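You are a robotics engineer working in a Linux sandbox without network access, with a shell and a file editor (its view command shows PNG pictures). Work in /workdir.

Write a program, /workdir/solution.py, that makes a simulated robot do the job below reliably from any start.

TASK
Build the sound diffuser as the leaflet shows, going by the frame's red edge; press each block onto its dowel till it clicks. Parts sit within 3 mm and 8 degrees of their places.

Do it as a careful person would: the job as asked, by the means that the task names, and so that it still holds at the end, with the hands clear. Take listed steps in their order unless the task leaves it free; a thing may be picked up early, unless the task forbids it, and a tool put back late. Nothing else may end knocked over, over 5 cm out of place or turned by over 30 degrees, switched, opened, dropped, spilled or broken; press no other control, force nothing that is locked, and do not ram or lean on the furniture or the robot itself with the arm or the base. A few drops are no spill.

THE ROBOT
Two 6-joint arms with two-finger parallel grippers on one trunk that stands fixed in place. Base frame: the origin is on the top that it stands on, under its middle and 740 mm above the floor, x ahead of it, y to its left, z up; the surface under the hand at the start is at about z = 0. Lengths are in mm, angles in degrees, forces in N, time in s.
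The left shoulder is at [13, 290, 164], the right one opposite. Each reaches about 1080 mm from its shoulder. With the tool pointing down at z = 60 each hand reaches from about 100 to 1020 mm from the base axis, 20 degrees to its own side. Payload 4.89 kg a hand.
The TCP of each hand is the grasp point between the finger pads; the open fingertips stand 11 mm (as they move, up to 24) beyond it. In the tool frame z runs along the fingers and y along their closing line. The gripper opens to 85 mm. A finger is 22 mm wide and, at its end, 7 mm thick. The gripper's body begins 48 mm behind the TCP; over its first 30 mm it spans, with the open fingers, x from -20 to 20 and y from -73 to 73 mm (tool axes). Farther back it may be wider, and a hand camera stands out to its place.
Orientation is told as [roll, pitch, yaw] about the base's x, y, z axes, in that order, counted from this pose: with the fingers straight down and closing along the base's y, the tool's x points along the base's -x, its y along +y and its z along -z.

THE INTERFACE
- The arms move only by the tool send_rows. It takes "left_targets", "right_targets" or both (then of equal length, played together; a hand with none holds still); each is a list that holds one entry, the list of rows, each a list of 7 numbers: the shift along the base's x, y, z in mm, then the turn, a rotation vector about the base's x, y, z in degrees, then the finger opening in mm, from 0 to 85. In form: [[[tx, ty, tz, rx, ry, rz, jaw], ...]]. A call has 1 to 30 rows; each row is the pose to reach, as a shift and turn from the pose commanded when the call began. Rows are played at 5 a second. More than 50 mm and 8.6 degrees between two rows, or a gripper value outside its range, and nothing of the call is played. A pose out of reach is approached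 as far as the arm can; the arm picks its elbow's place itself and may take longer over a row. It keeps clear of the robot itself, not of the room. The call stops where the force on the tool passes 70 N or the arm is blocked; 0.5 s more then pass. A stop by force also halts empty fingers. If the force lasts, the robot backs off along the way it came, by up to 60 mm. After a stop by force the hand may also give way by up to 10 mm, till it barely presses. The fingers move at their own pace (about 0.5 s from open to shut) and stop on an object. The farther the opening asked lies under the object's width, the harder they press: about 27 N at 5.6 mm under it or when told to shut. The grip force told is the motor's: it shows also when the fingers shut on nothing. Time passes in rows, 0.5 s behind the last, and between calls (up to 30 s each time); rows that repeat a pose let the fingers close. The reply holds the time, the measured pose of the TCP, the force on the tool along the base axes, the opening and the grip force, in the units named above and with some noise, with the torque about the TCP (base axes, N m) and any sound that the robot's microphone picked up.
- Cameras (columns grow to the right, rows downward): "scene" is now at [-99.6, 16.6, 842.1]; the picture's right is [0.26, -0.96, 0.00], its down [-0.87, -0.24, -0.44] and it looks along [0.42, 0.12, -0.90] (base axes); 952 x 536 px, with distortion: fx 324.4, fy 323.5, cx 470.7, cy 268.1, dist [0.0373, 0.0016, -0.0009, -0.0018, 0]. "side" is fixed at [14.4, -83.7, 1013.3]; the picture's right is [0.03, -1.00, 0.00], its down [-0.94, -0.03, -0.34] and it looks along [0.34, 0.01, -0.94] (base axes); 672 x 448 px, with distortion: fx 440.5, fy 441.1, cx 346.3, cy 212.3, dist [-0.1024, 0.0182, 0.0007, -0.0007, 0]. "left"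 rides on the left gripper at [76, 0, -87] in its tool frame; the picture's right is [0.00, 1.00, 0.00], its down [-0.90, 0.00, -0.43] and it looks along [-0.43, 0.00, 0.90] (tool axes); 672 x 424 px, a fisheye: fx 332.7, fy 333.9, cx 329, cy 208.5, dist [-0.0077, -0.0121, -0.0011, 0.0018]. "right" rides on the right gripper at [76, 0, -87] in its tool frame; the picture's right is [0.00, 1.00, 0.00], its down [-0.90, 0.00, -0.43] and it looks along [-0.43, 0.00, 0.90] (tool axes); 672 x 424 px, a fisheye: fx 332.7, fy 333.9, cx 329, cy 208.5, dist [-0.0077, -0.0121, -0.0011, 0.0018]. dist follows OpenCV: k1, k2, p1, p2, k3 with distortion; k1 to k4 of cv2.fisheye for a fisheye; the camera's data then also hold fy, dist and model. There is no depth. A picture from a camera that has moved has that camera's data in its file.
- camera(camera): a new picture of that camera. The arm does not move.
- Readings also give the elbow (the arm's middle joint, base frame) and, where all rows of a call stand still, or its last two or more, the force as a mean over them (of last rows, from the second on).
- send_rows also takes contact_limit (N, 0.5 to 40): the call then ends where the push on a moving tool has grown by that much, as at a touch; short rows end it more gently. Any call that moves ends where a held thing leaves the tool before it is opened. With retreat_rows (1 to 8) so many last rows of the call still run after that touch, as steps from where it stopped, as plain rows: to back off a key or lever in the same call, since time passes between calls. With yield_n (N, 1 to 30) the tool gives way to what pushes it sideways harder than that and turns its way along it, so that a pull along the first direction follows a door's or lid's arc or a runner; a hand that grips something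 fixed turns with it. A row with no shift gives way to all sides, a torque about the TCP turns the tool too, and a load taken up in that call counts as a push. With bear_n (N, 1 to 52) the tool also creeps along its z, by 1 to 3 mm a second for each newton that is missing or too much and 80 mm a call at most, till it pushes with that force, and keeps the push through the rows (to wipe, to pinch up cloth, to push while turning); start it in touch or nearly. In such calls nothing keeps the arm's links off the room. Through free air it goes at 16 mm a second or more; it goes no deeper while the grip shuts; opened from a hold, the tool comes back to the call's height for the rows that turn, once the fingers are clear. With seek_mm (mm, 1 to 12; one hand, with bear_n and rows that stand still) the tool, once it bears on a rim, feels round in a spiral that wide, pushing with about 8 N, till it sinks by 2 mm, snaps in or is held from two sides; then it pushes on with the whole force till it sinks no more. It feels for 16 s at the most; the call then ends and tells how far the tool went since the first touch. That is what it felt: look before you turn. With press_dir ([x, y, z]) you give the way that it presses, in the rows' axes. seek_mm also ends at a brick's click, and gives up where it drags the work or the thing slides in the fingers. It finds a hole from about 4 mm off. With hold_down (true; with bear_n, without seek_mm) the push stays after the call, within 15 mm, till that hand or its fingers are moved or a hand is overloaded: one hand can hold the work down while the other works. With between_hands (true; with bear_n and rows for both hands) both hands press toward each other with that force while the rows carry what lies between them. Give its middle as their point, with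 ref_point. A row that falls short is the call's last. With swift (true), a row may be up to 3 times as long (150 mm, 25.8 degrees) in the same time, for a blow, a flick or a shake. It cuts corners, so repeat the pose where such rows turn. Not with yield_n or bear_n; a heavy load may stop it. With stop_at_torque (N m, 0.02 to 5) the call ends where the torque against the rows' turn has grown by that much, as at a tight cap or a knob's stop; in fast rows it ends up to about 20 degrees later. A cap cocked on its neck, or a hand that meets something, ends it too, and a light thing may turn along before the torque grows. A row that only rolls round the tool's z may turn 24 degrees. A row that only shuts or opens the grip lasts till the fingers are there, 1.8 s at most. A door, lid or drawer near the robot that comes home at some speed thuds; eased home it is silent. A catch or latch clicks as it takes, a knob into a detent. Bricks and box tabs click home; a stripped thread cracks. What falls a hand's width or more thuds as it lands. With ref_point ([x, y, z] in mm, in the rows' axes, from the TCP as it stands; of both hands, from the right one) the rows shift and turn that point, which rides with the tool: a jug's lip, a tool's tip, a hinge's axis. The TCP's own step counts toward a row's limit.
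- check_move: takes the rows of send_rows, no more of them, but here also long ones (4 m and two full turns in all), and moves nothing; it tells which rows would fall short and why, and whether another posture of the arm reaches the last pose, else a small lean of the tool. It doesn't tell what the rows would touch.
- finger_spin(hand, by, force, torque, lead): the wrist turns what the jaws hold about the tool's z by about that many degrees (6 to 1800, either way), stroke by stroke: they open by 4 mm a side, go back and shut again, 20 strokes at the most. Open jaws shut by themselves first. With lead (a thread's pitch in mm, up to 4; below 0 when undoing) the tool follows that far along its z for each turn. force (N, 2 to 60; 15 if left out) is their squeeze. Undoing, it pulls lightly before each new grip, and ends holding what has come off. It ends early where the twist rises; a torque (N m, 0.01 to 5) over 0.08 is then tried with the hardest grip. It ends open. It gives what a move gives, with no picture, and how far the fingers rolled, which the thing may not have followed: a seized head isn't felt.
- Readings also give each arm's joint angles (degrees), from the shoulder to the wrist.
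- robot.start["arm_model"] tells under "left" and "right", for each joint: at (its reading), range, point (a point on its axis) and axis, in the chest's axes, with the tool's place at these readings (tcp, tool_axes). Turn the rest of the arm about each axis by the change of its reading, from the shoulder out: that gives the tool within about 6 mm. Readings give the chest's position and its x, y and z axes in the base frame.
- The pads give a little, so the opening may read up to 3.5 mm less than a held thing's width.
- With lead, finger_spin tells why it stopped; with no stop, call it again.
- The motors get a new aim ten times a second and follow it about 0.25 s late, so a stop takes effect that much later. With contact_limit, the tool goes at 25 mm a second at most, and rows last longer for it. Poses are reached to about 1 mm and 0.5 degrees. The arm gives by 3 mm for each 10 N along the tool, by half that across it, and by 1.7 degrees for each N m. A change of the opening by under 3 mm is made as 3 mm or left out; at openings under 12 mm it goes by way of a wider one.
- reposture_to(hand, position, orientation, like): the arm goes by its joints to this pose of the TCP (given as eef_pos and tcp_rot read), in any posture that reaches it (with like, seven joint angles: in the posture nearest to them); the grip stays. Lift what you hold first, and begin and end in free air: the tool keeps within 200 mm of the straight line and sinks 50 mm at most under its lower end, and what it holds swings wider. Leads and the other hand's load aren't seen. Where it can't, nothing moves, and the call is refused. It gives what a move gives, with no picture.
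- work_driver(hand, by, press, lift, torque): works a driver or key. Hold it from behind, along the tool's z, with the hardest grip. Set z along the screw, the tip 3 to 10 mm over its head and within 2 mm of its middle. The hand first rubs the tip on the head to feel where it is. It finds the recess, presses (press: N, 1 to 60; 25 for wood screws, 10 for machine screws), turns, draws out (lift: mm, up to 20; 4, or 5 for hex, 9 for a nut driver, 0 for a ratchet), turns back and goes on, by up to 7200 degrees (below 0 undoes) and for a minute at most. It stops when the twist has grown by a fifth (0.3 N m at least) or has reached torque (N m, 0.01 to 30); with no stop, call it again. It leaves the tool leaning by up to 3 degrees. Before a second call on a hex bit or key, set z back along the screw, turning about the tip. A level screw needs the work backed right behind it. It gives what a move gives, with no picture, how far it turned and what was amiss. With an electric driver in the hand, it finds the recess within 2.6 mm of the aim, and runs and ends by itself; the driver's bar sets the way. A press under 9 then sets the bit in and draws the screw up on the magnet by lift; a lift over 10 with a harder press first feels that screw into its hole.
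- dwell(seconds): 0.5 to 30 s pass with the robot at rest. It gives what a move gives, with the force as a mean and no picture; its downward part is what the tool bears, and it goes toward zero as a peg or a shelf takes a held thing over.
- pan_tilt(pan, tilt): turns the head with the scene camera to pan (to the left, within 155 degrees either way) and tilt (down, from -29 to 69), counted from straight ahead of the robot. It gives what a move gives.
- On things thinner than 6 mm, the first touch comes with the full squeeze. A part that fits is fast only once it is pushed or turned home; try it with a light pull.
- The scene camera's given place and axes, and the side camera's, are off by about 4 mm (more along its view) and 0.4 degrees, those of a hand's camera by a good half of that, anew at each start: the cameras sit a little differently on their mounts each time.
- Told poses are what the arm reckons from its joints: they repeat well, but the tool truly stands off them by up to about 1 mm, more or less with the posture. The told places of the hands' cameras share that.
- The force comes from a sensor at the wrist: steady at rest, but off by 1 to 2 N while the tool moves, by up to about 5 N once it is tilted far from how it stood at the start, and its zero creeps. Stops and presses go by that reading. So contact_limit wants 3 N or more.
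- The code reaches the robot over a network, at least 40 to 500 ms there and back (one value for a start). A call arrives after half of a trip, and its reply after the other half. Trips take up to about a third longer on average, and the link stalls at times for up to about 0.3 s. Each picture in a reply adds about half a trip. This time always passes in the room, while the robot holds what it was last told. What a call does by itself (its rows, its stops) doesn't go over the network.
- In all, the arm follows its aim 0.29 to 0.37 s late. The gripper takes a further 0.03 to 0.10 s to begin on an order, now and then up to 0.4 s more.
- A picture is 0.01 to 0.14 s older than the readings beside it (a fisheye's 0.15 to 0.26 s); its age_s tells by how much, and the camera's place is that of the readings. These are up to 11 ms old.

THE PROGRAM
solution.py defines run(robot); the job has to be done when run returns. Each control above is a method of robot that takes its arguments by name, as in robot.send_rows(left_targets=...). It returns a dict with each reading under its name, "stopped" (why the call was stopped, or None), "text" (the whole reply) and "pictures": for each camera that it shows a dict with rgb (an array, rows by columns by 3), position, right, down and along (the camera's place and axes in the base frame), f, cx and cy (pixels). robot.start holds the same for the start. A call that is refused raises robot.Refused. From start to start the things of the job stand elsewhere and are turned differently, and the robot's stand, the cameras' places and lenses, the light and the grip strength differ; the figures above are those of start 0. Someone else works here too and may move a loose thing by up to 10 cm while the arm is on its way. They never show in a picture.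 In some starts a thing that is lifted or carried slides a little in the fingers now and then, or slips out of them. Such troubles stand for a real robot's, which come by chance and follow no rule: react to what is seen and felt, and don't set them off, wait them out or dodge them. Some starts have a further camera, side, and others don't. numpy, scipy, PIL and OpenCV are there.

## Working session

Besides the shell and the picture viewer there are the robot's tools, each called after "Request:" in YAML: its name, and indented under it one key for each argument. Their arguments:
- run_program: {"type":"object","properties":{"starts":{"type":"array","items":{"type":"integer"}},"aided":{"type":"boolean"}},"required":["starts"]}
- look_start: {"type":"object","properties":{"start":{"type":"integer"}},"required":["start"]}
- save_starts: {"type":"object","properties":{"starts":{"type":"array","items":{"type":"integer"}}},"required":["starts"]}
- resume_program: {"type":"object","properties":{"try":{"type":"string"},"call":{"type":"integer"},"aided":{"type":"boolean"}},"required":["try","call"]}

Start 0 reads:
time_s: 0.0
left_eef_pos: [635.9, 70.6, 299.2]
left_tcp_rot: [0.0, -0.1, 0.1]
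left_contact_force: [0.0, 0.0, 0.0]
left_moment: [0.0, 0.0, 0.0]
left_finger_gap: 85.1
left_grasp_force: 0.0
left_joint angles: [19.8, 23.3, 0.0, 68.7, 92.0, 90.0, 19.9]
left_elbow: [216.0, 356.9, 554.0]
right_eef_pos: [470.7, -439.4, 250.9]
right_tcp_rot: [0.0, 0.0, 0.0]
right_contact_force: [0.0, 0.0, 0.0]
right_moment: [0.0, 0.0, 0.0]
right_finger_gap: 85.1
right_grasp_force: 0.1
right_joint angles: [-21.7, -12.8, 0.0, 115.4, 102.6, 90.0, -21.7]
right_elbow: [-25.1, -379.0, 579.0]
chest position: [0.2, 0.1, 163.8]
chest axes: [[1.0, 0.0, 0.0], [0.0, 1.0, 0.0], [0.0, 0.0, 1.0]]
head pan, tilt: [15.3, 63.9]
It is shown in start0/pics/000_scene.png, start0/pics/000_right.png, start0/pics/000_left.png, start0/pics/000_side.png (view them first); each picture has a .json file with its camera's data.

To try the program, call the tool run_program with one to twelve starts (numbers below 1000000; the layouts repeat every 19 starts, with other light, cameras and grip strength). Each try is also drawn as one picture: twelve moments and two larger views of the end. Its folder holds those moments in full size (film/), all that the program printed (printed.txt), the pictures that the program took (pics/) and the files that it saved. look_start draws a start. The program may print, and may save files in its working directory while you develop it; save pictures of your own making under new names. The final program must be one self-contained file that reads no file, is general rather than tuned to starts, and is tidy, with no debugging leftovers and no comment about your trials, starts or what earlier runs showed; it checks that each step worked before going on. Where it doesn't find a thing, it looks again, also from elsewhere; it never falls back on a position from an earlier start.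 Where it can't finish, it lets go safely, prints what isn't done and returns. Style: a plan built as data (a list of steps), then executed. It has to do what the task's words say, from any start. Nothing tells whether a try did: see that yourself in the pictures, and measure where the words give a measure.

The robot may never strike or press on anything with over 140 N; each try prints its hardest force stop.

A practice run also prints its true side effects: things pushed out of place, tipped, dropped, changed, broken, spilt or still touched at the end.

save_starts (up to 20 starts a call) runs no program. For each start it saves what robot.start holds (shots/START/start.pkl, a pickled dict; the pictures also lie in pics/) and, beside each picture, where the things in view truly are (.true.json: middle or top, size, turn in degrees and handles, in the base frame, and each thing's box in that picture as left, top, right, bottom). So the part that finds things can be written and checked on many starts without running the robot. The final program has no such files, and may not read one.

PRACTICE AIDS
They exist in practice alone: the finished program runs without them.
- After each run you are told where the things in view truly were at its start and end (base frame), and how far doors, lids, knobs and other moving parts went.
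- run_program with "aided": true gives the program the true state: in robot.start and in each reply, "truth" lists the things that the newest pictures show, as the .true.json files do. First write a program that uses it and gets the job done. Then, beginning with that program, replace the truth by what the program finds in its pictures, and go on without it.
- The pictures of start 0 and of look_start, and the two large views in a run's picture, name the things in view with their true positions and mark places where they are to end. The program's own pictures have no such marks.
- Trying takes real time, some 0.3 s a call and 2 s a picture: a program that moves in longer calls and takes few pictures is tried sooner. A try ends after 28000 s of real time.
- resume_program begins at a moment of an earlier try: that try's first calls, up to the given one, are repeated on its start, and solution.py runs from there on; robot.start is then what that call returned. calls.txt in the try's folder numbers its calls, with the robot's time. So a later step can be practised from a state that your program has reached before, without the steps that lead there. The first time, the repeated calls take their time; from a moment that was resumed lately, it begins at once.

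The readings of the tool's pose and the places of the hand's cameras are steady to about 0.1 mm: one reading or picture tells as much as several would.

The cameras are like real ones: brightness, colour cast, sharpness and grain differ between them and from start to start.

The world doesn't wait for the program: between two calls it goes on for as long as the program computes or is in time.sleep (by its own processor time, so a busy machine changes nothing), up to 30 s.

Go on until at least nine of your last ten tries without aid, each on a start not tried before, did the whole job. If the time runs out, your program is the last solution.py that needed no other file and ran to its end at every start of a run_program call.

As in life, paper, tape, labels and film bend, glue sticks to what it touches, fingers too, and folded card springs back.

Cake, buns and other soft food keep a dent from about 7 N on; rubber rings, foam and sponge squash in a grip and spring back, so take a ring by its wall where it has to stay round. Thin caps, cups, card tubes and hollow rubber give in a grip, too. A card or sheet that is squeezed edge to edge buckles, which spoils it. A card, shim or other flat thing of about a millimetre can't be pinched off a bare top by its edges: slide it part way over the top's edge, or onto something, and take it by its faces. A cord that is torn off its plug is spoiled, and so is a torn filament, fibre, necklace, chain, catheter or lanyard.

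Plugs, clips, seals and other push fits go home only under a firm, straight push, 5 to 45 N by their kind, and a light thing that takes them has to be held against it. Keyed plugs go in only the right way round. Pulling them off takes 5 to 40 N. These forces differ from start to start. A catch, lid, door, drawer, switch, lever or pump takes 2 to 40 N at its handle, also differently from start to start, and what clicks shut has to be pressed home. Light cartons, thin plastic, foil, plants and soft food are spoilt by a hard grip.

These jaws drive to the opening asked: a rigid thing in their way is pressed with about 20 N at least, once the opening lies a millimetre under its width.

```bash
cd /workdir; ls -laR . | head -60; for f in start0/pics/*.json; do echo $f; cat $f; echo; done; nproc; free -g; python3 -c "import cv2,scipy,numpy;print(cv2.__version__,scipy.__version__,numpy.__version__)"
```

```text
.:
total 16
drwxr-xr-x  4 agent agent 4096 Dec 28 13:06 .
drwxr-xr-x 22 root  root  4096 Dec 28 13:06 ..
drwxr-xr-x  2 agent agent 4096 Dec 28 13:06 pics
drwxr-xr-x  3 agent agent 4096 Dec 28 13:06 start0

./pics:
total 8
drwxr-xr-x 2 agent agent 4096 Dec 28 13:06 .
drwxr-xr-x 4 agent agent 4096 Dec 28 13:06 ..

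./start0:
total 12
drwxr-xr-x 3 agent agent 4096 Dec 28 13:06 .
drwxr-xr-x 4 agent agent 4096 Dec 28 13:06 ..
drwxr-xr-x 2 agent agent 4096 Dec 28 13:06 pics

./start0/pics:
total 2008
drwxr-xr-x 2 agent agent   4096 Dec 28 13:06 .
drwxr-xr-x 3 agent agent   4096 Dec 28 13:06 ..
-rw-r--r-- 1 agent agent    270 Jan  1  1970 000_left.json
-rw-r--r-- 1 agent agent 454277 Jan  1  1970 000_left.png
-rw-r--r-- 1 agent agent    264 Jan  1  1970 000_right.json
-rw-r--r-- 1 agent agent 378766 Jan  1  1970 000_right.png
-rw-r--r-- 1 agent agent    273 Jan  1  1970 000_scene.json
-rw-r--r-- 1 agent agent 711571 Jan  1  1970 000_scene.png
-rw-r--r-- 1 agent agent    273 Jan  1  1970 000_side.json
-rw-r--r-- 1 agent agent 481802 Jan  1  1970 000_side.png
start0/pics/000_left.json
{"position": [560.0, 69.7, 385.8], "right": [-0.0014, 1.0, -0.0001], "down": [0.9025, 0.0012, 0.4306], "along": [0.4306, 0.0004, -0.9025], "f": 332.7, "cx": 329.0, "cy": 208.5, "fy": 333.9, "dist": [-0.0077, -0.0121, -0.0011, 0.0018], "model": "fisheye", "age_s": 0.246}
start0/pics/000_right.json
{"position": [394.8, -438.1, 337.1], "right": [-0.0001, 1.0, -0.0], "down": [0.903, 0.0001, 0.4297], "along": [0.4297, -0.0, -0.903], "f": 332.7, "cx": 329.0, "cy": 208.5, "fy": 333.9, "dist": [-0.0077, -0.0121, -0.0011, 0.0018], "model": "fisheye", "age_s": 0.17}
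start0/pics/000_scene.json
{"position": [-99.6, 16.6, 842.1], "right": [0.2643, -0.9644, 0.0], "down": [-0.8662, -0.2373, -0.4398], "along": [0.4242, 0.1162, -0.8981], "f": 324.4, "cx": 470.7, "cy": 268.1, "fy": 323.5, "dist": [0.0373, 0.0016, -0.0009, -0.0018, 0], "model": "radial", "age_s": 0.093}
start0/pics/000_side.json
{"position": [14.4, -83.7, 1013.3], "right": [0.0337, -0.9994, 0.0], "down": [-0.9408, -0.0317, -0.3374], "along": [0.3372, 0.0114, -0.9414], "f": 440.5, "cx": 346.3, "cy": 212.3, "fy": 441.1, "dist": [-0.1024, 0.0182, 0.0007, -0.0007, 0], "model": "radial", "age_s": 0.08}
2
               total        used        free      shared  buff/cache   available
Mem:               3           0           3           0           0           3
Swap:              0           0           0
4.12.0 1.16.1 2.3.5
```

View /workdir/start0/pics/000_scene.png

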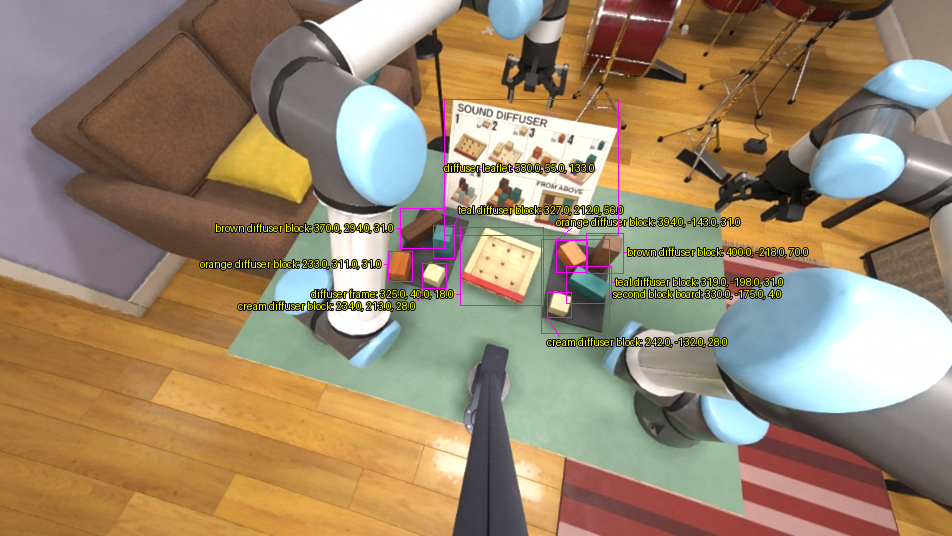

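View /workdir/start0/pics/000_right.png

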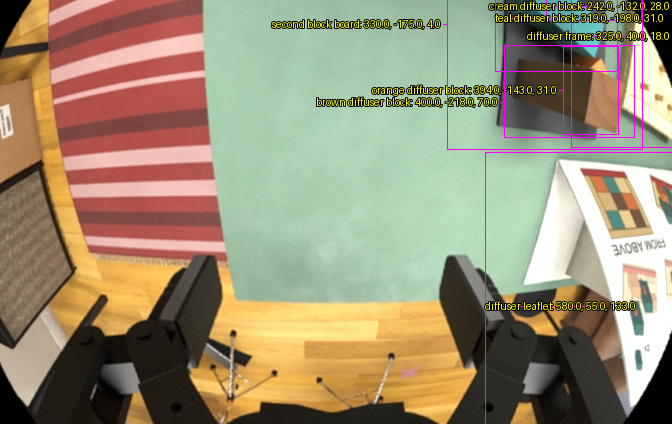

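View /workdir/start0/pics/000_left.png

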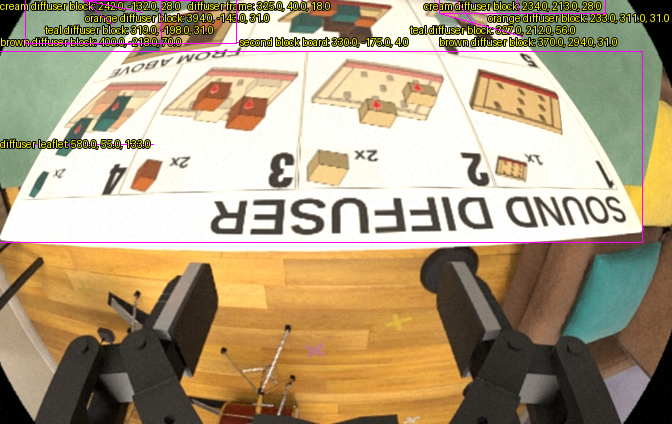

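View /workdir/start0/pics/000_side.png

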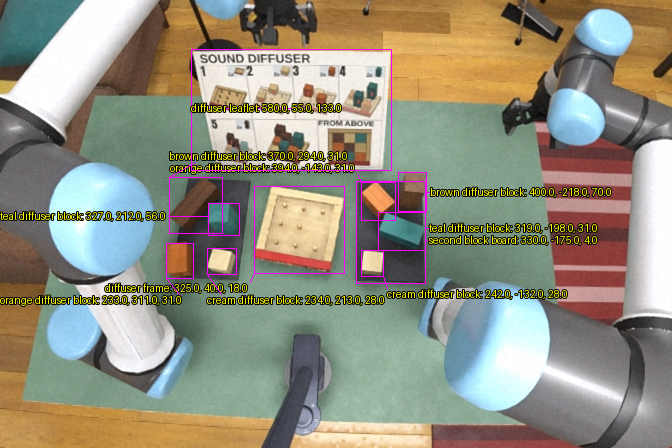

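Request:
save_starts:
  starts: [0,1,2,3,4,5,6,7,8,9,10,11,12,13,14,15,16,17,18]

```text
shots/0: start.pkl, pics/000_scene.true.json, pics/000_right.true.json, pics/000_left.true.json, pics/000_side.true.json
shots/1: start.pkl, pics/000_scene.true.json, pics/000_right.true.json, pics/000_left.true.json, pics/000_side.true.json
shots/2: start.pkl, pics/000_scene.true.json, pics/000_right.true.json, pics/000_left.true.json, pics/000_side.true.json
shots/3: start.pkl, pics/000_scene.true.json, pics/000_right.true.json, pics/000_left.true.json, pics/000_side.true.json
shots/4: start.pkl, pics/000_scene.true.json, pics/000_right.true.json, pics/000_left.true.json, pics/000_side.true.json
shots/5: start.pkl, pics/000_scene.true.json, pics/000_right.true.json, pics/000_left.true.json, pics/000_side.true.json
shots/6: start.pkl, pics/000_scene.true.json, pics/000_right.true.json, pics/000_left.true.json, pics/000_side.true.json
shots/7: start.pkl, pics/000_scene.true.json, pics/000_right.true.json, pics/000_left.true.json, pics/000_side.true.json
shots/8: start.pkl, pics/000_scene.true.json, pics/000_right.true.json, pics/000_left.true.json, pics/000_side.true.json
shots/9: start.pkl, pics/000_scene.true.json, pics/000_right.true.json, pics/000_left.true.json, pics/000_side.true.json
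shots/10: start.pkl, pics/000_scene.true.json, pics/000_right.true.json, pics/000_left.true.json, pics/000_side.true.json
shots/11: start.pkl, pics/000_scene.true.json, pics/000_right.true.json, pics/000_left.true.json, pics/000_side.true.json
shots/12: start.pkl, pics/000_scene.true.json, pics/000_right.true.json, pics/000_left.true.json, pics/000_side.true.json
shots/13: start.pkl, pics/000_scene.true.json, pics/000_right.true.json, pics/000_left.true.json, pics/000_side.true.json
shots/14: start.pkl, pics/000_scene.true.json, pics/000_right.true.json, pics/000_left.true.json, pics/000_side.true.json
shots/15: start.pkl, pics/000_scene.true.json, pics/000_right.true.json, pics/000_left.true.json, pics/000_side.true.json
shots/16: start.pkl, pics/000_scene.true.json, pics/000_right.true.json, pics/000_left.true.json, pics/000_side.true.json
shots/17: start.pkl, pics/000_scene.true.json, pics/000_right.true.json, pics/000_left.true.json, pics/000_side.true.json
shots/18: start.pkl, pics/000_scene.true.json, pics/000_right.true.json, pics/000_left.true.json, pics/000_side.true.json
```

```bash
cd /workdir; ls shots/0 shots/0/pics; cat shots/0/pics/000_scene.true.json; echo; python3 -c "
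import pickle
s=pickle.load(open('shots/0/start.pkl','rb'))
for k,v in s.items():
    if k=='pictures':
        for c,p in v.items(): print(c,{a:(b if a!='rgb' else b.shape) for a,b in p.items()})
    else: print(k,':',v)
"
```

```text
shots/0:
pics
start.pkl

shots/0/pics:
000_left.json
000_left.png
000_left.true.json
000_right.json
000_right.png
000_right.true.json
000_scene.json
000_scene.png
000_scene.true.json
000_side.json
000_side.png
000_side.true.json
{"time_s": 0.0, "things": [{"name": "diffuser frame", "centre": [325.0, 40.0, 18.0], "size": [180.0, 180.0, 35.0], "yaw": -98.0, "tilt": 0, "foot_top_z": [0.0, 35.0], "box": [460, 227, 543, 305]}, {"name": "cream diffuser block", "centre": [234.0, 213.0, 28.0], "size": [45.0, 45.0, 40.0], "yaw": -99.0, "tilt": 0, "foot_top_z": [8.0, 48.0], "box": [422, 263, 446, 288]}, {"name": "cream diffuser block", "centre": [242.0, -132.0, 28.0], "size": [45.0, 45.0, 40.0], "yaw": -95.0, "tilt": 0, "foot_top_z": [8.0, 48.0], "box": [547, 292, 571, 317]}, {"name": "orange diffuser block", "centre": [233.0, 311.0, 31.0], "size": [45.0, 45.0, 68.0], "yaw": 4.0, "tilt": 90, "foot_top_z": [8.0, 53.0], "box": [388, 251, 412, 281]}, {"name": "orange diffuser block", "centre": [394.0, -143.0, 31.0], "size": [45.0, 45.0, 68.0], "yaw": 33.0, "tilt": 90, "foot_top_z": [8.0, 53.0], "box": [556, 240, 587, 272]}, {"name": "teal diffuser block", "centre": [327.0, 212.0, 56.0], "size": [45.0, 45.0, 96.0], "yaw": -87.0, "tilt": 0, "foot_top_z": [8.0, 104.0], "box": [433, 225, 454, 258]}, {"name": "teal diffuser block", "centre": [319.0, -198.0, 31.0], "size": [45.0, 45.0, 96.0], "yaw": -100.0, "tilt": 90, "foot_top_z": [8.0, 53.0], "box": [566, 266, 611, 303]}, {"name": "brown diffuser block", "centre": [370.0, 294.0, 31.0], "size": [45.0, 45.0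, 124.0], "yaw": 120.0, "tilt": 90, "foot_top_z": [8.0, 53.0], "box": [400, 208, 444, 248]}, {"name": "brown diffuser block", "centre": [400.0, -218.0, 70.0], "size": [45.0, 45.0, 124.0], "yaw": -94.0, "tilt": 0, "foot_top_z": [8.0, 132.0], "box": [586, 233, 623, 273]}, {"name": "diffuser leaflet", "centre": [580.0, 55.0, 133.0], "size": [420.0, 193.0, 265.0], "yaw": -89.0, "tilt": 0, "foot_top_z": [0.0, 265.0], "box": [444, 99, 618, 235]}, {"name": "second block board", "centre": [330.0, -175.0, 4.0], "size": [160.0, 250.0, 8.0], "yaw": -90.0, "tilt": 0, "foot_top_z": [0.0, 8.0], "box": [541, 239, 609, 333]}]}
stopped : None
text : time_s: 0.0
left_eef_pos: [635.9, 70.6, 299.2]
left_tcp_rot: [0.0, -0.1, 0.1]
left_contact_force: [0.0, 0.0, 0.0]
left_moment: [0.0, 0.0, 0.0]
left_finger_gap: 85.1
left_grasp_force: 0.0
left_joint angles: [19.8, 23.3, 0.0, 68.7, 92.0, 90.0, 19.9]
left_elbow: [216.0, 356.9, 554.0]
right_eef_pos: [470.7, -439.4, 250.9]
right_tcp_rot: [0.0, 0.0, 0.0]
right_contact_force: [0.0, 0.0, 0.0]
right_moment: [0.0, 0.0, 0.0]
right_finger_gap: 85.1
right_grasp_force: 0.1
right_joint angles: [-21.7, -12.8, 0.0, 115.4, 102.6, 90.0, -21.7]
right_elbow: [-25.1, -379.0, 579.0]
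chest position: [0.2, 0.1, 163.8]
chest axes: [[1.0, 0.0, 0.0], [0.0, 1.0, 0.0], [0.0, 0.0, 1.0]]
head pan, tilt: [15.3, 63.9]
time_s : 0.0
left_eef_pos : [635.9, 70.6, 299.2]
left_tcp_rot : [0.0, -0.1, 0.1]
left_contact_force : [0.0, 0.0, 0.0]
left_moment : [0.0, 0.0, 0.0]
left_finger_gap : 85.1
left_grasp_force : 0.0
left_joint angles : [19.8, 23.3, 0.0, 68.7, 92.0, 90.0, 19.9]
left_elbow : [216.0, 356.9, 554.0]
right_eef_pos : [470.7, -439.4, 250.9]
right_tcp_rot : [0.0, 0.0, 0.0]
right_contact_force : [0.0, 0.0, 0.0]
right_moment : [0.0, 0.0, 0.0]
right_finger_gap : 85.1
right_grasp_force : 0.1
right_joint angles : [-21.7, -12.8, 0.0, 115.4, 102.6, 90.0, -21.7]
right_elbow : [-25.1, -379.0, 579.0]
chest position : [0.2, 0.1, 163.8]
chest axes : [[1.0, 0.0, 0.0], [0.0, 1.0, 0.0], [0.0, 0.0, 1.0]]
head pan, tilt : [15.3, 63.9]
scene {'position': array([-99.6,  16.6, 842.1]), 'right': array([ 0.2643, -0.9644,  0.    ]), 'down': array([-0.8662, -0.2373, -0.4398]), 'along': array([ 0.4242,  0.1162, -0.8981]), 'f': 324.4, 'cx': 470.7, 'cy': 268.1, 'fy': 323.5, 'dist': array([ 0.0373,  0.0016, -0.0009, -0.0018,  0.    ]), 'model': 'radial', 'age_s': 0.093, 'rgb': (536, 952, 3)}
right {'position': array([ 394.8, -438.1,  337.1]), 'right': array([-1.e-04,  1.e+00, -0.e+00]), 'down': array([9.030e-01, 1.000e-04, 4.297e-01]), 'along': array([ 0.4297, -0.    , -0.903 ]), 'f': 332.7, 'cx': 329.0, 'cy': 208.5, 'fy': 333.9, 'dist': array([-0.0077, -0.0121, -0.0011,  0.0018]), 'model': 'fisheye', 'age_s': 0.17, 'rgb': (424, 672, 3)}
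left {'position': array([560. ,  69.7, 385.8]), 'right': array([-1.4e-03,  1.0e+00, -1.0e-04]), 'down': array([0.9025, 0.0012, 0.4306]), 'along': array([ 4.306e-01,  4.000e-04, -9.025e-01]), 'f': 332.7, 'cx': 329.0, 'cy': 208.5, 'fy': 333.9, 'dist': array([-0.0077, -0.0121, -0.0011,  0.0018]), 'model': 'fisheye', 'age_s': 0.246, 'rgb': (424, 672, 3)}
side {'position': array([  14.4,  -83.7, 1013.3]), 'right': array([ 0.0337, -0.9994,  0.    ]), 'down': array([-0.9408, -0.0317, -0.3374]), 'along': array([ 0.3372,  0.0114, -0.9414]), 'f': 440.5, 'cx': 346.3, 'cy': 212.3, 'fy': 441.1, 'dist': array([-0.1024,  0.0182,  0.0007, -0.0007,  0.    ]), 'model': 'radial', 'age_s': 0.08, 'rgb': (448, 672, 3)}
arm_model : {'left': {'at': [19.77, 23.27, 0.0, 68.68, 92.02, 90.02, 19.86], 'range': [[-170.0, 170.0], [-95.0, 112.0], [0.0, 0.0], [2.0, 164.0], [-66.0, 273.0], [-170.0, 170.0], [-175.0, 175.0]], 'point': [[60.0, 420.0, 0.0], [13.3, 290.1, 0.0], [13.3, 290.1, 0.0], [215.6, 356.6, 390.5], [584.3, 224.1, 377.1], [541.4, 104.6, 377.1], [635.6, 70.7, 277.3]], 'axis': [[0.0, 0.0, -1.0], [0.3383, 0.941, 0.0], [0.0, 0.0, 0.0], [0.3383, 0.941, 0.0], [-0.3383, -0.941, 0.0], [0.941, -0.3383, 0.0012], [-0.0013, 0.0, 1.0]], 'slides': [False, False, False, False, False, False, False], 'tcp': [635.8, 70.7, 135.2], 'tool_axes': [[-1.0, -0.0015, -0.0013], [-0.0015, 1.0, 0.0], [0.0013, 0.0, -1.0]]}, 'right': {'at': [-21.72, -12.76, 0.0, 115.38, 102.63, 90.0, -21.74], 'range': [[-170.0, 170.0], [-95.0, 112.0], [0.0, 0.0], [2.0, 164.0], [-66.0, 273.0], [-170.0, 170.0], [-175.0, 175.0]], 'point': [[60.0, -420.0, 0.0], [111.1, -291.8, 0.0], [111.1, -291.8, 0.0], [-24.6, -378.7, 414.5], [330.7, -520.3, 328.9], [377.7, -402.4, 328.9], [470.7, -439.4, 228.9]], 'axis': [[0.0, 0.0, 1.0], [0.3701, 0.929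, 0.0], [0.0, 0.0, 0.0], [0.3701, 0.929, 0.0], [-0.3701, -0.929, 0.0], [-0.929, 0.3701, -0.0002], [0.0002, 0.0, -1.0]], 'slides': [False, False, False, False, False, False, False], 'tcp': [470.7, -439.4, 86.9], 'tool_axes': [[-1.0, -0.0003, -0.0002], [-0.0003, 1.0, 0.0], [0.0002, 0.0, -1.0]]}}
```

```bash
cd /workdir; cat > tab.py <<'E'
import json,glob,pickle
for s in range(19):
    st=pickle.load(open(f'shots/{s}/start.pkl','rb'))
    T={}
    for f in glob.glob(f'shots/{s}/pics/*.true.json'):
        for t in json.load(open(f))['things']:
            T[(t['name'],tuple(t['centre']))]=t
    print('==',s,list(st['pictures']),st['left_eef_pos'],st['right_eef_pos'],st['head pan, tilt'],st['chest position'],st['pictures']['scene']['position'])
    for k in sorted(T):
        t=T[k]; print('  ',t['name'].replace('diffuser ',''),t['centre'],t['size'],t['yaw'],t['tilt'],{a:b for a,b in t.items() if a not in('name','centre','size','yaw','tilt','box','foot_top_z')} or '')
E
python3 tab.py
```

```text
== 0 ['scene', 'right', 'left', 'side'] [635.9, 70.6, 299.2] [470.7, -439.4, 250.9] [15.3, 63.9] [0.2, 0.1, 163.8] [-99.6  16.6 842.1]
   brown block [370.0, 294.0, 31.0] [45.0, 45.0, 124.0] 120.0 90 
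   brown block [400.0, -218.0, 70.0] [45.0, 45.0, 124.0] -94.0 0 
   cream block [234.0, 213.0, 28.0] [45.0, 45.0, 40.0] -99.0 0 
   cream block [242.0, -132.0, 28.0] [45.0, 45.0, 40.0] -95.0 0 
   frame [325.0, 40.0, 18.0] [180.0, 180.0, 35.0] -98.0 0 
   leaflet [580.0, 55.0, 133.0] [420.0, 193.0, 265.0] -89.0 0 
   orange block [233.0, 311.0, 31.0] [45.0, 45.0, 68.0] 4.0 90 
   orange block [394.0, -143.0, 31.0] [45.0, 45.0, 68.0] 33.0 90 
   second block board [330.0, -175.0, 4.0] [160.0, 250.0, 8.0] -90.0 0 
   teal block [319.0, -198.0, 31.0] [45.0, 45.0, 96.0] -100.0 90 
   teal block [327.0, 212.0, 56.0] [45.0, 45.0, 96.0] -87.0 0 
== 1 ['scene', 'right', 'left', 'side'] [561.1, 17.8, 310.0] [568.4, -434.5, 318.2] [5.4, 58.4] [-0.0, -0.1, 164.0] [-91.3   6.5 848.3]
   brown block [368.0, 284.0, 31.0] [45.0, 45.0, 124.0] 69.0 90 
   brown block [399.0, -183.0, 31.0] [45.0, 45.0, 124.0] 0.0 90 
   cream block [250.0, -100.0, 28.0] [45.0, 45.0, 40.0] -10.0 0 
   cream block [355.0, 189.0, 27.0] [45.0, 45.0, 40.0] -56.0 14 
   frame [304.0, 37.0, 18.0] [180.0, 180.0, 35.0] -92.0 0 
   leaflet [570.0, 40.0, 133.0] [420.0, 193.0, 265.0] -90.0 0 
   orange block [202.0, -212.0, 31.0] [45.0, 45.0, 68.0] 89.0 90 
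   orange block [251.0, 320.0, 31.0] [45.0, 45.0, 68.0] -1.0 90 
   second block board [320.0, -181.0, 4.0] [160.0, 250.0, 8.0] -95.0 0 
   teal block [272.0, 245.0, 56.0] [45.0, 45.0, 96.0] -94.0 0 
   teal block [352.0, -109.0, 31.0] [45.0, 45.0, 96.0] 64.0 90 
== 2 ['scene', 'right', 'left', 'side'] [558.0, 60.8, 318.6] [575.3, -423.2, 283.9] [14.0, 66.5] [-0.1, -0.0, 163.9] [-102.3   14.3  839.4]
   brown block [327.0, 364.0, 31.0] [45.0, 45.0, 124.0] 101.0 90 
   brown block [352.0, -157.0, 31.0] [45.0, 45.0, 124.0] -175.0 90 
   cream block [136.0, 263.0, 26.0] [45.0, 45.0, 40.0] 74.0 16 
   cream block [145.0, -71.0, 25.0] [45.0, 45.0, 40.0] 85.0 16 
   frame [222.0, 94.0, 18.0] [180.0, 180.0, 35.0] -95.0 0 
   leaflet [532.0, 107.0, 133.0] [420.0, 193.0, 265.0] -90.0 0 
   orange block [153.0, -200.0, 31.0] [45.0, 45.0, 68.0] -119.0 90 
   orange block [231.0, 339.0, 31.0] [45.0, 45.0, 68.0] 13.0 90 
   teal block [263.0, -59.0, 31.0] [45.0, 45.0, 96.0] 136.0 90 
   teal block [274.0, 255.0, 56.0] [45.0, 45.0, 96.0] -89.0 0 
== 3 ['scene', 'right', 'left', 'side'] [560.7, 20.9, 319.8] [500.4, -420.9, 333.9] [-1.1, 64.7] [0.1, -0.0, 164.1] [-98.4  -1.2 841.2]
   brown block [315.0, 324.0, 31.0] [45.0, 45.0, 124.0] 136.0 90 
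   brown block [365.0, -262.0, 30.0] [45.0, 45.0, 124.0] -86.0 94 
   cream block [219.0, 212.0, 28.0] [45.0, 45.0, 40.0] -54.0 0 
   cream block [397.0, -160.0, 28.0] [45.0, 45.0, 40.0] -10.0 0 
   frame [246.0, 46.0, 18.0] [180.0, 180.0, 35.0] 72.0 0 
   leaflet [580.0, 22.0, 133.0] [420.0, 193.0, 265.0] -88.0 0 
   orange block [195.0, 319.0, 29.0] [45.0, 45.0, 68.0] 180.0 85 
   orange block [207.0, -224.0, 31.0] [45.0, 45.0, 68.0] 170.0 90 
   second block board [327.0, -178.0, 4.0] [160.0, 250.0, 8.0] -85.0 0 
   teal block [328.0, -134.0, 56.0] [45.0, 45.0, 96.0] -78.0 0 
   teal block [335.0, 212.0, 56.0] [45.0, 45.0, 96.0] -86.0 0 
== 4 ['scene', 'right', 'left', 'side'] [550.9, 106.4, 293.8] [652.8, -281.8, 271.6] [3.3, 62.6] [0.1, 0.0, 164.2] [-95.9   3.7 843.5]
   brown block [317.0, 349.0, 31.0] [45.0, 45.0, 124.0] 125.0 90 
   brown block [369.0, -200.0, 31.0] [45.0, 45.0, 124.0] -28.0 90 
   cream block [179.0, 296.0, 28.0] [45.0, 45.0, 40.0] -106.0 0 
   cream block [352.0, -83.0, 28.0] [45.0, 45.0, 40.0] -17.0 0 
   frame [193.0, 82.0, 18.0] [180.0, 180.0, 35.0] -93.0 0 
   leaflet [530.0, 103.0, 133.0] [420.0, 193.0, 265.0] -89.0 0 
   orange block [172.0, 367.0, 31.0] [45.0, 45.0, 68.0] -136.0 90 
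   orange block [206.0, -214.0, 29.0] [45.0, 45.0, 68.0] -99.0 95 
   teal block [241.0, -93.0, 31.0] [45.0, 45.0, 96.0] -135.0 90 
   teal block [271.0, 284.0, 56.0] [45.0, 45.0, 96.0] -94.0 0 
== 5 ['scene', 'right', 'left', 'side'] [559.7, 32.4, 342.8] [512.0, -394.0, 285.1] [7.6, 64.1] [0.1, -0.1, 164.1] [-98.2   8.2 841.8]
   brown block [195.0, 291.0, 30.0] [45.0, 45.0, 124.0] -180.0 96 
   brown block [387.0, -240.0, 70.0] [45.0, 45.0, 124.0] -95.0 0 
   cream block [225.0, 192.0, 28.0] [45.0, 45.0, 40.0] 32.0 0 
   cream block [413.0, -137.0, 28.0] [45.0, 45.0, 40.0] 159.0 0 
   frame [342.0, 37.0, 18.0] [180.0, 180.0, 35.0] 84.0 0 
   leaflet [580.0, 91.0, 133.0] [420.0, 193.0, 265.0] -89.0 0 
   orange block [206.0, -187.0, 31.0] [45.0, 45.0, 68.0] 133.0 90 
   orange block [420.0, 229.0, 31.0] [45.0, 45.0, 68.0] -174.0 90 
   second block board [318.0, -196.0, 4.0] [160.0, 250.0, 8.0] -91.0 0 
   teal block [279.0, -138.0, 31.0] [45.0, 45.0, 96.0] -16.0 90 
   teal block [335.0, 212.0, 56.0] [45.0, 45.0, 96.0] -86.0 0 
== 6 ['scene', 'right', 'left', 'side'] [558.2, 58.2, 330.9] [506.1, -546.9, 254.6] [5.4, 59.7] [-0.0, 0.1, 163.9] [-92.6   6.4 846.8]
   brown block [272.0, 323.0, 31.0] [45.0, 45.0, 124.0] 95.0 90 
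   brown block [398.0, -242.0, 31.0] [45.0, 45.0, 124.0] -79.0 90 
   cream block [211.0, -186.0, 28.0] [45.0, 45.0, 40.0] -98.0 0 
   cream block [370.0, 301.0, 28.0] [45.0, 45.0, 40.0] 114.0 0 
   frame [294.0, 42.0, 18.0] [180.0, 180.0, 35.0] -89.0 0 
   leaflet [564.0, 67.0, 133.0] [420.0, 193.0, 265.0] -87.0 0 
   orange block [199.0, 316.0, 31.0] [45.0, 45.0, 68.0] 102.0 90 
   orange block [262.0, -261.0, 29.0] [45.0, 45.0, 68.0] -89.0 94 
   teal block [311.0, 220.0, 56.0] [45.0, 45.0, 96.0] -77.0 0 
   teal block [339.0, -97.0, 31.0] [45.0, 45.0, 96.0] 120.0 90 
== 7 ['scene', 'right', 'left', 'side'] [474.7, -14.6, 280.9] [559.4, -524.8, 246.1] [-5.4, 63.6] [-0.1, -0.1, 163.9] [-97.4  -5.8 842.4]
   brown block [389.0, 292.0, 31.0] [45.0, 45.0, 124.0] 64.0 90 
   brown block [401.0, -221.0, 31.0] [45.0, 45.0, 124.0] 62.0 90 
   cream block [191.0, -163.0, 26.0] [45.0, 45.0, 40.0] 179.0 19 
   cream block [313.0, 320.0, 28.0] [45.0, 45.0, 40.0] 19.0 0 
   frame [319.0, 40.0, 18.0] [180.0, 180.0, 35.0] 66.0 0 
   leaflet [578.0, 53.0, 133.0] [420.0, 193.0, 265.0] -91.0 0 
   first block board [319.0, 270.0, 4.0] [160.0, 250.0, 8.0] -91.0 0 
   orange block [209.0, -243.0, 31.0] [45.0, 45.0, 68.0] 87.0 90 
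   orange block [226.0, 235.0, 31.0] [45.0, 45.0, 68.0] -50.0 90 
   second block board [323.0, -196.0, 4.0] [160.0, 250.0, 8.0] -93.0 0 
   teal block [323.0, 227.0, 56.0] [45.0, 45.0, 96.0] -87.0 0 
   teal block [324.0, -209.0, 31.0] [45.0, 45.0, 96.0] 149.0 90 
== 8 ['scene', 'right', 'left', 'side'] [560.8, -13.4, 309.3] [542.9, -441.2, 349.5] [19.3, 68.8] [0.0, -0.1, 164.0] [-106.8   18.7  837. ]
   brown block [403.0, -231.0, 31.0] [45.0, 45.0, 124.0] -67.0 90 
   brown block [445.0, 319.0, 29.0] [45.0, 45.0, 124.0] 7.0 85 
   cream block [188.0, -252.0, 26.0] [45.0, 45.0, 40.0] 115.0 15 
   cream block [209.0, 312.0, 28.0] [45.0, 45.0, 40.0] 24.0 0 
   frame [319.0, 54.0, 18.0] [180.0, 180.0, 35.0] -86.0 0 
   leaflet [561.0, 17.0, 133.0] [420.0, 193.0, 265.0] -89.0 0 
   orange block [381.0, 231.0, 31.0] [45.0, 45.0, 68.0] 177.0 90 
   orange block [405.0, -118.0, 31.0] [45.0, 45.0, 68.0] -11.0 90 
   second block board [319.0, -184.0, 4.0] [160.0, 250.0, 8.0] -87.0 0 
   teal block [315.0, 219.0, 56.0] [45.0, 45.0, 96.0] -79.0 0 
   teal block [316.0, -178.0, 31.0] [45.0, 45.0, 96.0] 106.0 90 
== 9 ['scene', 'right', 'left', 'side'] [545.7, 130.3, 283.4] [560.3, -464.0, 331.7] [13.4, 66.4] [0.2, 0.1, 163.9] [-102.1   13.8  839.5]
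   brown block [353.0, -200.0, 31.0] [45.0, 45.0, 124.0] -82.0 90 
   brown block [359.0, 367.0, 31.0] [45.0, 45.0, 124.0] 40.0 90 
   cream block [138.0, -197.0, 25.0] [45.0, 45.0, 40.0] 170.0 13 
   cream block [165.0, 273.0, 28.0] [45.0, 45.0, 40.0] -101.0 0 
   frame [269.0, 91.0, 18.0] [180.0, 180.0, 35.0] 7.0 0 
   leaflet [538.0, 82.0, 133.0] [420.0, 193.0, 265.0] -90.0 0 
   first block board [255.0, 311.0, 4.0] [160.0, 250.0, 8.0] -93.0 0 
   orange block [233.0, 338.0, 31.0] [45.0, 45.0, 68.0] 33.0 90 
   orange block [355.0, -89.0, 31.0] [45.0, 45.0, 68.0] -105.0 90 
   teal block [258.0, 268.0, 56.0] [45.0, 45.0, 96.0] -89.0 0 
   teal block [289.0, -102.0, 31.0] [45.0, 45.0, 96.0] 51.0 90 
== 10 ['scene', 'right', 'left', 'side'] [555.2, 79.6, 311.8] [504.5, -358.2, 333.2] [0.6, 63.6] [-0.1, -0.1, 164.1] [-9.710e+01  6.000e-01  8.423e+02]
   brown block [384.0, -200.0, 31.0] [45.0, 45.0, 124.0] 43.0 90 
   brown block [388.0, 311.0, 31.0] [45.0, 45.0, 124.0] 33.0 90 
   cream block [194.0, 296.0, 28.0] [45.0, 45.0, 40.0] -148.0 0 
   cream block [255.0, -89.0, 27.0] [45.0, 45.0, 40.0] -118.0 16 
   frame [320.0, 40.0, 18.0] [180.0, 180.0, 35.0] -90.0 0 
   leaflet [570.0, 25.0, 133.0] [420.0, 193.0, 265.0] -90.0 0 
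   first block board [309.0, 260.0, 4.0] [160.0, 250.0, 8.0] -103.0 0 
   orange block [211.0, -245.0, 31.0] [45.0, 45.0, 68.0] -150.0 90 
   orange block [280.0, 315.0, 31.0] [45.0, 45.0, 68.0] -50.0 90 
   second block board [330.0, -175.0, 4.0] [160.0, 250.0, 8.0] -90.0 0 
   teal block [304.0, 217.0, 56.0] [45.0, 45.0, 96.0] -99.0 0 
   teal block [353.0, -106.0, 31.0] [45.0, 45.0, 96.0] 68.0 90 
== 11 ['scene', 'right', 'left', 'side'] [599.2, 141.0, 284.7] [550.3, -468.6, 313.0] [17.4, 57.5] [0.1, 0.1, 163.8] [-93.1  21.  849.5]
   brown block [365.0, 208.0, 31.0] [45.0, 45.0, 124.0] -100.0 90 
   brown block [427.0, -219.0, 31.0] [45.0, 45.0, 124.0] 69.0 90 
   cream block [194.0, -87.0, 25.0] [45.0, 45.0, 40.0] -164.0 16 
   cream block [303.0, 303.0, 28.0] [45.0, 45.0, 40.0] 8.0 0 
   frame [365.0, 37.0, 18.0] [180.0, 180.0, 35.0] -92.0 0 
   leaflet [570.0, 40.0, 133.0] [420.0, 193.0, 265.0] -90.0 0 
   first block board [285.0, 269.0, 4.0] [160.0, 250.0, 8.0] -84.0 0 
   orange block [205.0, 200.0, 31.0] [45.0, 45.0, 68.0] 1.0 90 
   orange block [420.0, -145.0, 31.0] [45.0, 45.0, 68.0] 60.0 90 
   teal block [294.0, 227.0, 56.0] [45.0, 45.0, 96.0] -80.0 0 
   teal block [333.0, -196.0, 31.0] [45.0, 45.0, 96.0] 64.0 90 
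== 12 ['scene', 'right', 'left', 'side'] [540.7, 149.0, 260.0] [567.1, -364.6, 346.3] [28.1, 68.8] [-0.1, 0.0, 163.8] [-110.3   26.6  837. ]
   brown block [331.0, 360.0, 31.0] [45.0, 45.0, 124.0] 176.0 90 
   brown block [389.0, -94.0, 31.0] [45.0, 45.0, 124.0] 25.0 90 
   cream block [191.0, 275.0, 25.0] [45.0, 45.0, 40.0] 28.0 12 
   cream block [407.0, -182.0, 28.0] [45.0, 45.0, 40.0] 137.0 0 
   frame [342.0, 99.0, 18.0] [180.0, 180.0, 35.0] 2.0 0 
   leaflet [573.0, 174.0, 133.0] [420.0, 193.0, 265.0] -88.0 0 
   first block board [330.0, 305.0, 4.0] [160.0, 250.0, 8.0] -90.0 0 
   orange block [198.0, -171.0, 31.0] [45.0, 45.0, 68.0] 142.0 90 
   orange block [412.0, 324.0, 31.0] [45.0, 45.0, 68.0] 19.0 90 
   second block board [298.0, -128.0, 4.0] [160.0, 250.0, 8.0] -92.0 0 
   teal block [285.0, -145.0, 31.0] [45.0, 45.0, 96.0] -114.0 90 
   teal block [335.0, 262.0, 56.0] [45.0, 45.0, 96.0] -86.0 0 
== 13 ['scene', 'right', 'left', 'side'] [559.1, 45.3, 349.3] [507.8, -437.3, 343.1] [-4.4, 65.0] [-0.0, -0.1, 163.9] [-98.9  -4.7 840.9]
   brown block [334.0, 259.0, 31.0] [45.0, 45.0, 124.0] -105.0 90 
   brown block [398.0, -232.0, 31.0] [45.0, 45.0, 124.0] -10.0 90 
   cream block [143.0, -127.0, 26.0] [45.0, 45.0, 40.0] 114.0 13 
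   cream block [144.0, 226.0, 28.0] [45.0, 45.0, 40.0] -98.0 0 
   frame [257.0, 38.0, 18.0] [180.0, 180.0, 35.0] -96.0 0 
   leaflet [524.0, 154.0, 133.0] [420.0, 193.0, 265.0] -89.0 0 
   orange block [163.0, 301.0, 31.0] [45.0, 45.0, 68.0] -5.0 90 
   orange block [376.0, -113.0, 31.0] [45.0, 45.0, 68.0] 164.0 90 
   teal block [260.0, 214.0, 56.0] [45.0, 45.0, 96.0] -88.0 0 
   teal block [307.0, -162.0, 31.0] [45.0, 45.0, 96.0] 59.0 90 
== 14 ['scene', 'right', 'left', 'side'] [556.2, 75.4, 347.8] [436.1, -403.3, 295.1] [4.0, 61.9] [0.2, 0.0, 164.0] [-95.1   4.5 844.3]
   brown block [416.0, -246.0, 31.0] [45.0, 45.0, 124.0] -13.0 90 
   brown block [424.0, 325.0, 31.0] [45.0, 45.0, 124.0] -18.0 90 
   cream block [195.0, 257.0, 28.0] [45.0, 45.0, 40.0] 6.0 0 
   cream block [227.0, -113.0, 28.0] [45.0, 45.0, 40.0] -137.0 0 
   frame [320.0, 40.0, 18.0] [180.0, 180.0, 35.0] -90.0 0 
   leaflet [580.0, 44.0, 133.0] [420.0, 193.0, 265.0] -88.0 0 
   orange block [224.0, -270.0, 29.0] [45.0, 45.0, 68.0] -96.0 96 
   orange block [388.0, 181.0, 29.0] [45.0, 45.0, 68.0] -92.0 101 
   second block board [319.0, -191.0, 4.0] [160.0, 250.0, 8.0] -95.0 0 
   teal block [316.0, 232.0, 56.0] [45.0, 45.0, 96.0] -88.0 0 
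   teal block [371.0, -141.0, 31.0] [45.0, 45.0, 96.0] -17.0 90 
== 15 ['scene', 'right', 'left', 'side'] [474.7, -17.3, 290.7] [546.7, -552.1, 338.1] [5.6, 59.9] [-0.0, 0.1, 164.0] [-93.    6.6 846.6]
   brown block [341.0, 319.0, 31.0] [45.0, 45.0, 124.0] 69.0 90 
   brown block [384.0, -237.0, 31.0] [45.0, 45.0, 124.0] 169.0 90 
   cream block [198.0, 211.0, 28.0] [45.0, 45.0, 40.0] -130.0 0 
   cream block [214.0, -139.0, 28.0] [45.0, 45.0, 40.0] -99.0 0 
   frame [296.0, 47.0, 18.0] [180.0, 180.0, 35.0] -92.0 0 
   leaflet [566.0, 48.0, 133.0] [420.0, 193.0, 265.0] -93.0 0 
   first block board [299.0, 251.0, 4.0] [160.0, 250.0, 8.0] -89.0 0 
   orange block [220.0, -241.0, 31.0] [45.0, 45.0, 68.0] 86.0 90 
   orange block [393.0, 241.0, 31.0] [45.0, 45.0, 68.0] 165.0 90 
   second block board [299.0, -188.0, 4.0] [160.0, 250.0, 8.0] -94.0 0 
   teal block [304.0, 208.0, 56.0] [45.0, 45.0, 96.0] -85.0 0 
   teal block [333.0, -118.0, 31.0] [45.0, 45.0, 96.0] 116.0 90 
== 16 ['scene', 'right', 'left', 'side'] [560.0, 39.6, 247.6] [512.3, -420.6, 331.2] [-0.5, 62.8] [-0.1, -0.0, 163.8] [-9.600e+01 -6.000e-01  8.433e+02]
   brown block [344.0, 307.0, 31.0] [45.0, 45.0, 124.0] 87.0 90 
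   brown block [388.0, -235.0, 31.0] [45.0, 45.0, 124.0] -81.0 90 
   cream block [202.0, -107.0, 28.0] [45.0, 45.0, 40.0] 31.0 0 
   cream block [364.0, 209.0, 28.0] [45.0, 45.0, 40.0] -31.0 0 
   frame [271.0, 52.0, 18.0] [180.0, 180.0, 35.0] -6.0 0 
   leaflet [569.0, 123.0, 133.0] [420.0, 193.0, 265.0] -94.0 0 
   first block board [290.0, 280.0, 4.0] [160.0, 250.0, 8.0] -90.0 0 
   orange block [195.0, -198.0, 31.0] [45.0, 45.0, 68.0] -79.0 90 
   orange block [277.0, 311.0, 31.0] [45.0, 45.0, 68.0] 72.0 90 
   second block board [289.0, -169.0, 4.0] [160.0, 250.0, 8.0] -82.0 0 
   teal block [295.0, 236.0, 56.0] [45.0, 45.0, 96.0] -86.0 0 
   teal block [319.0, -105.0, 31.0] [45.0, 45.0, 96.0] 119.0 90 
== 17 ['scene', 'right', 'left', 'side'] [384.0, -58.8, 308.2] [412.0, -448.1, 260.4] [10.3, 63.9] [0.1, -0.1, 164.0] [-98.5  11.2 842. ]
   brown block [378.0, 261.0, 70.0] [45.0, 45.0, 124.0] -100.0 0 
   brown block [415.0, -247.0, 31.0] [45.0, 45.0, 124.0] -70.0 90 
   cream block [300.0, 260.0, 28.0] [45.0, 45.0, 40.0] 168.0 0 
   cream block [327.0, -311.0, 27.0] [45.0, 45.0, 40.0] -142.0 15 
   frame [321.0, 0.0, 18.0] [180.0, 180.0, 35.0] 108.0 0 
   leaflet [570.0, -10.0, 133.0] [420.0, 193.0, 265.0] -90.0 0 
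   first block board [306.0, 222.0, 4.0] [160.0, 250.0, 8.0] -93.0 0 
   orange block [193.0, 270.0, 31.0] [45.0, 45.0, 68.0] 94.0 90 
   orange block [213.0, -258.0, 31.0] [45.0, 45.0, 68.0] -149.0 90 
   second block board [330.0, -225.0, 4.0] [160.0, 250.0, 8.0] -90.0 0 
   teal block [309.0, 179.0, 56.0] [45.0, 45.0, 96.0] -89.0 0 
   teal block [347.0, -220.0, 31.0] [45.0, 45.0, 96.0] -87.0 90 
== 18 ['scene', 'right', 'left', 'side'] [644.1, 66.0, 252.4] [572.8, -474.2, 303.5] [-0.3, 64.6] [-0.1, -0.1, 164.1] [-9.830e+01 -3.000e-01  8.414e+02]
   brown block [328.0, 293.0, 31.0] [45.0, 45.0, 124.0] 151.0 90 
   brown block [394.0, -111.0, 31.0] [45.0, 45.0, 124.0] 83.0 90 
   cream block [188.0, 225.0, 27.0] [45.0, 45.0, 40.0] 106.0 16 
   cream block [213.0, -254.0, 28.0] [45.0, 45.0, 40.0] -20.0 0 
   frame [332.0, 70.0, 18.0] [180.0, 180.0, 35.0] -90.0 0 
   leaflet [570.0, 50.0, 133.0] [420.0, 193.0, 265.0] -92.0 0 
   first block board [323.0, 260.0, 4.0] [160.0, 250.0, 8.0] -92.0 0 
   orange block [228.0, 328.0, 31.0] [45.0, 45.0, 68.0] -103.0 90 
   orange block [404.0, -232.0, 31.0] [45.0, 45.0, 68.0] 54.0 90 
   teal block [299.0, -213.0, 31.0] [45.0, 45.0, 96.0] 152.0 90 
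   teal block [326.0, 217.0, 56.0] [45.0, 45.0, 96.0] -88.0 0 
```

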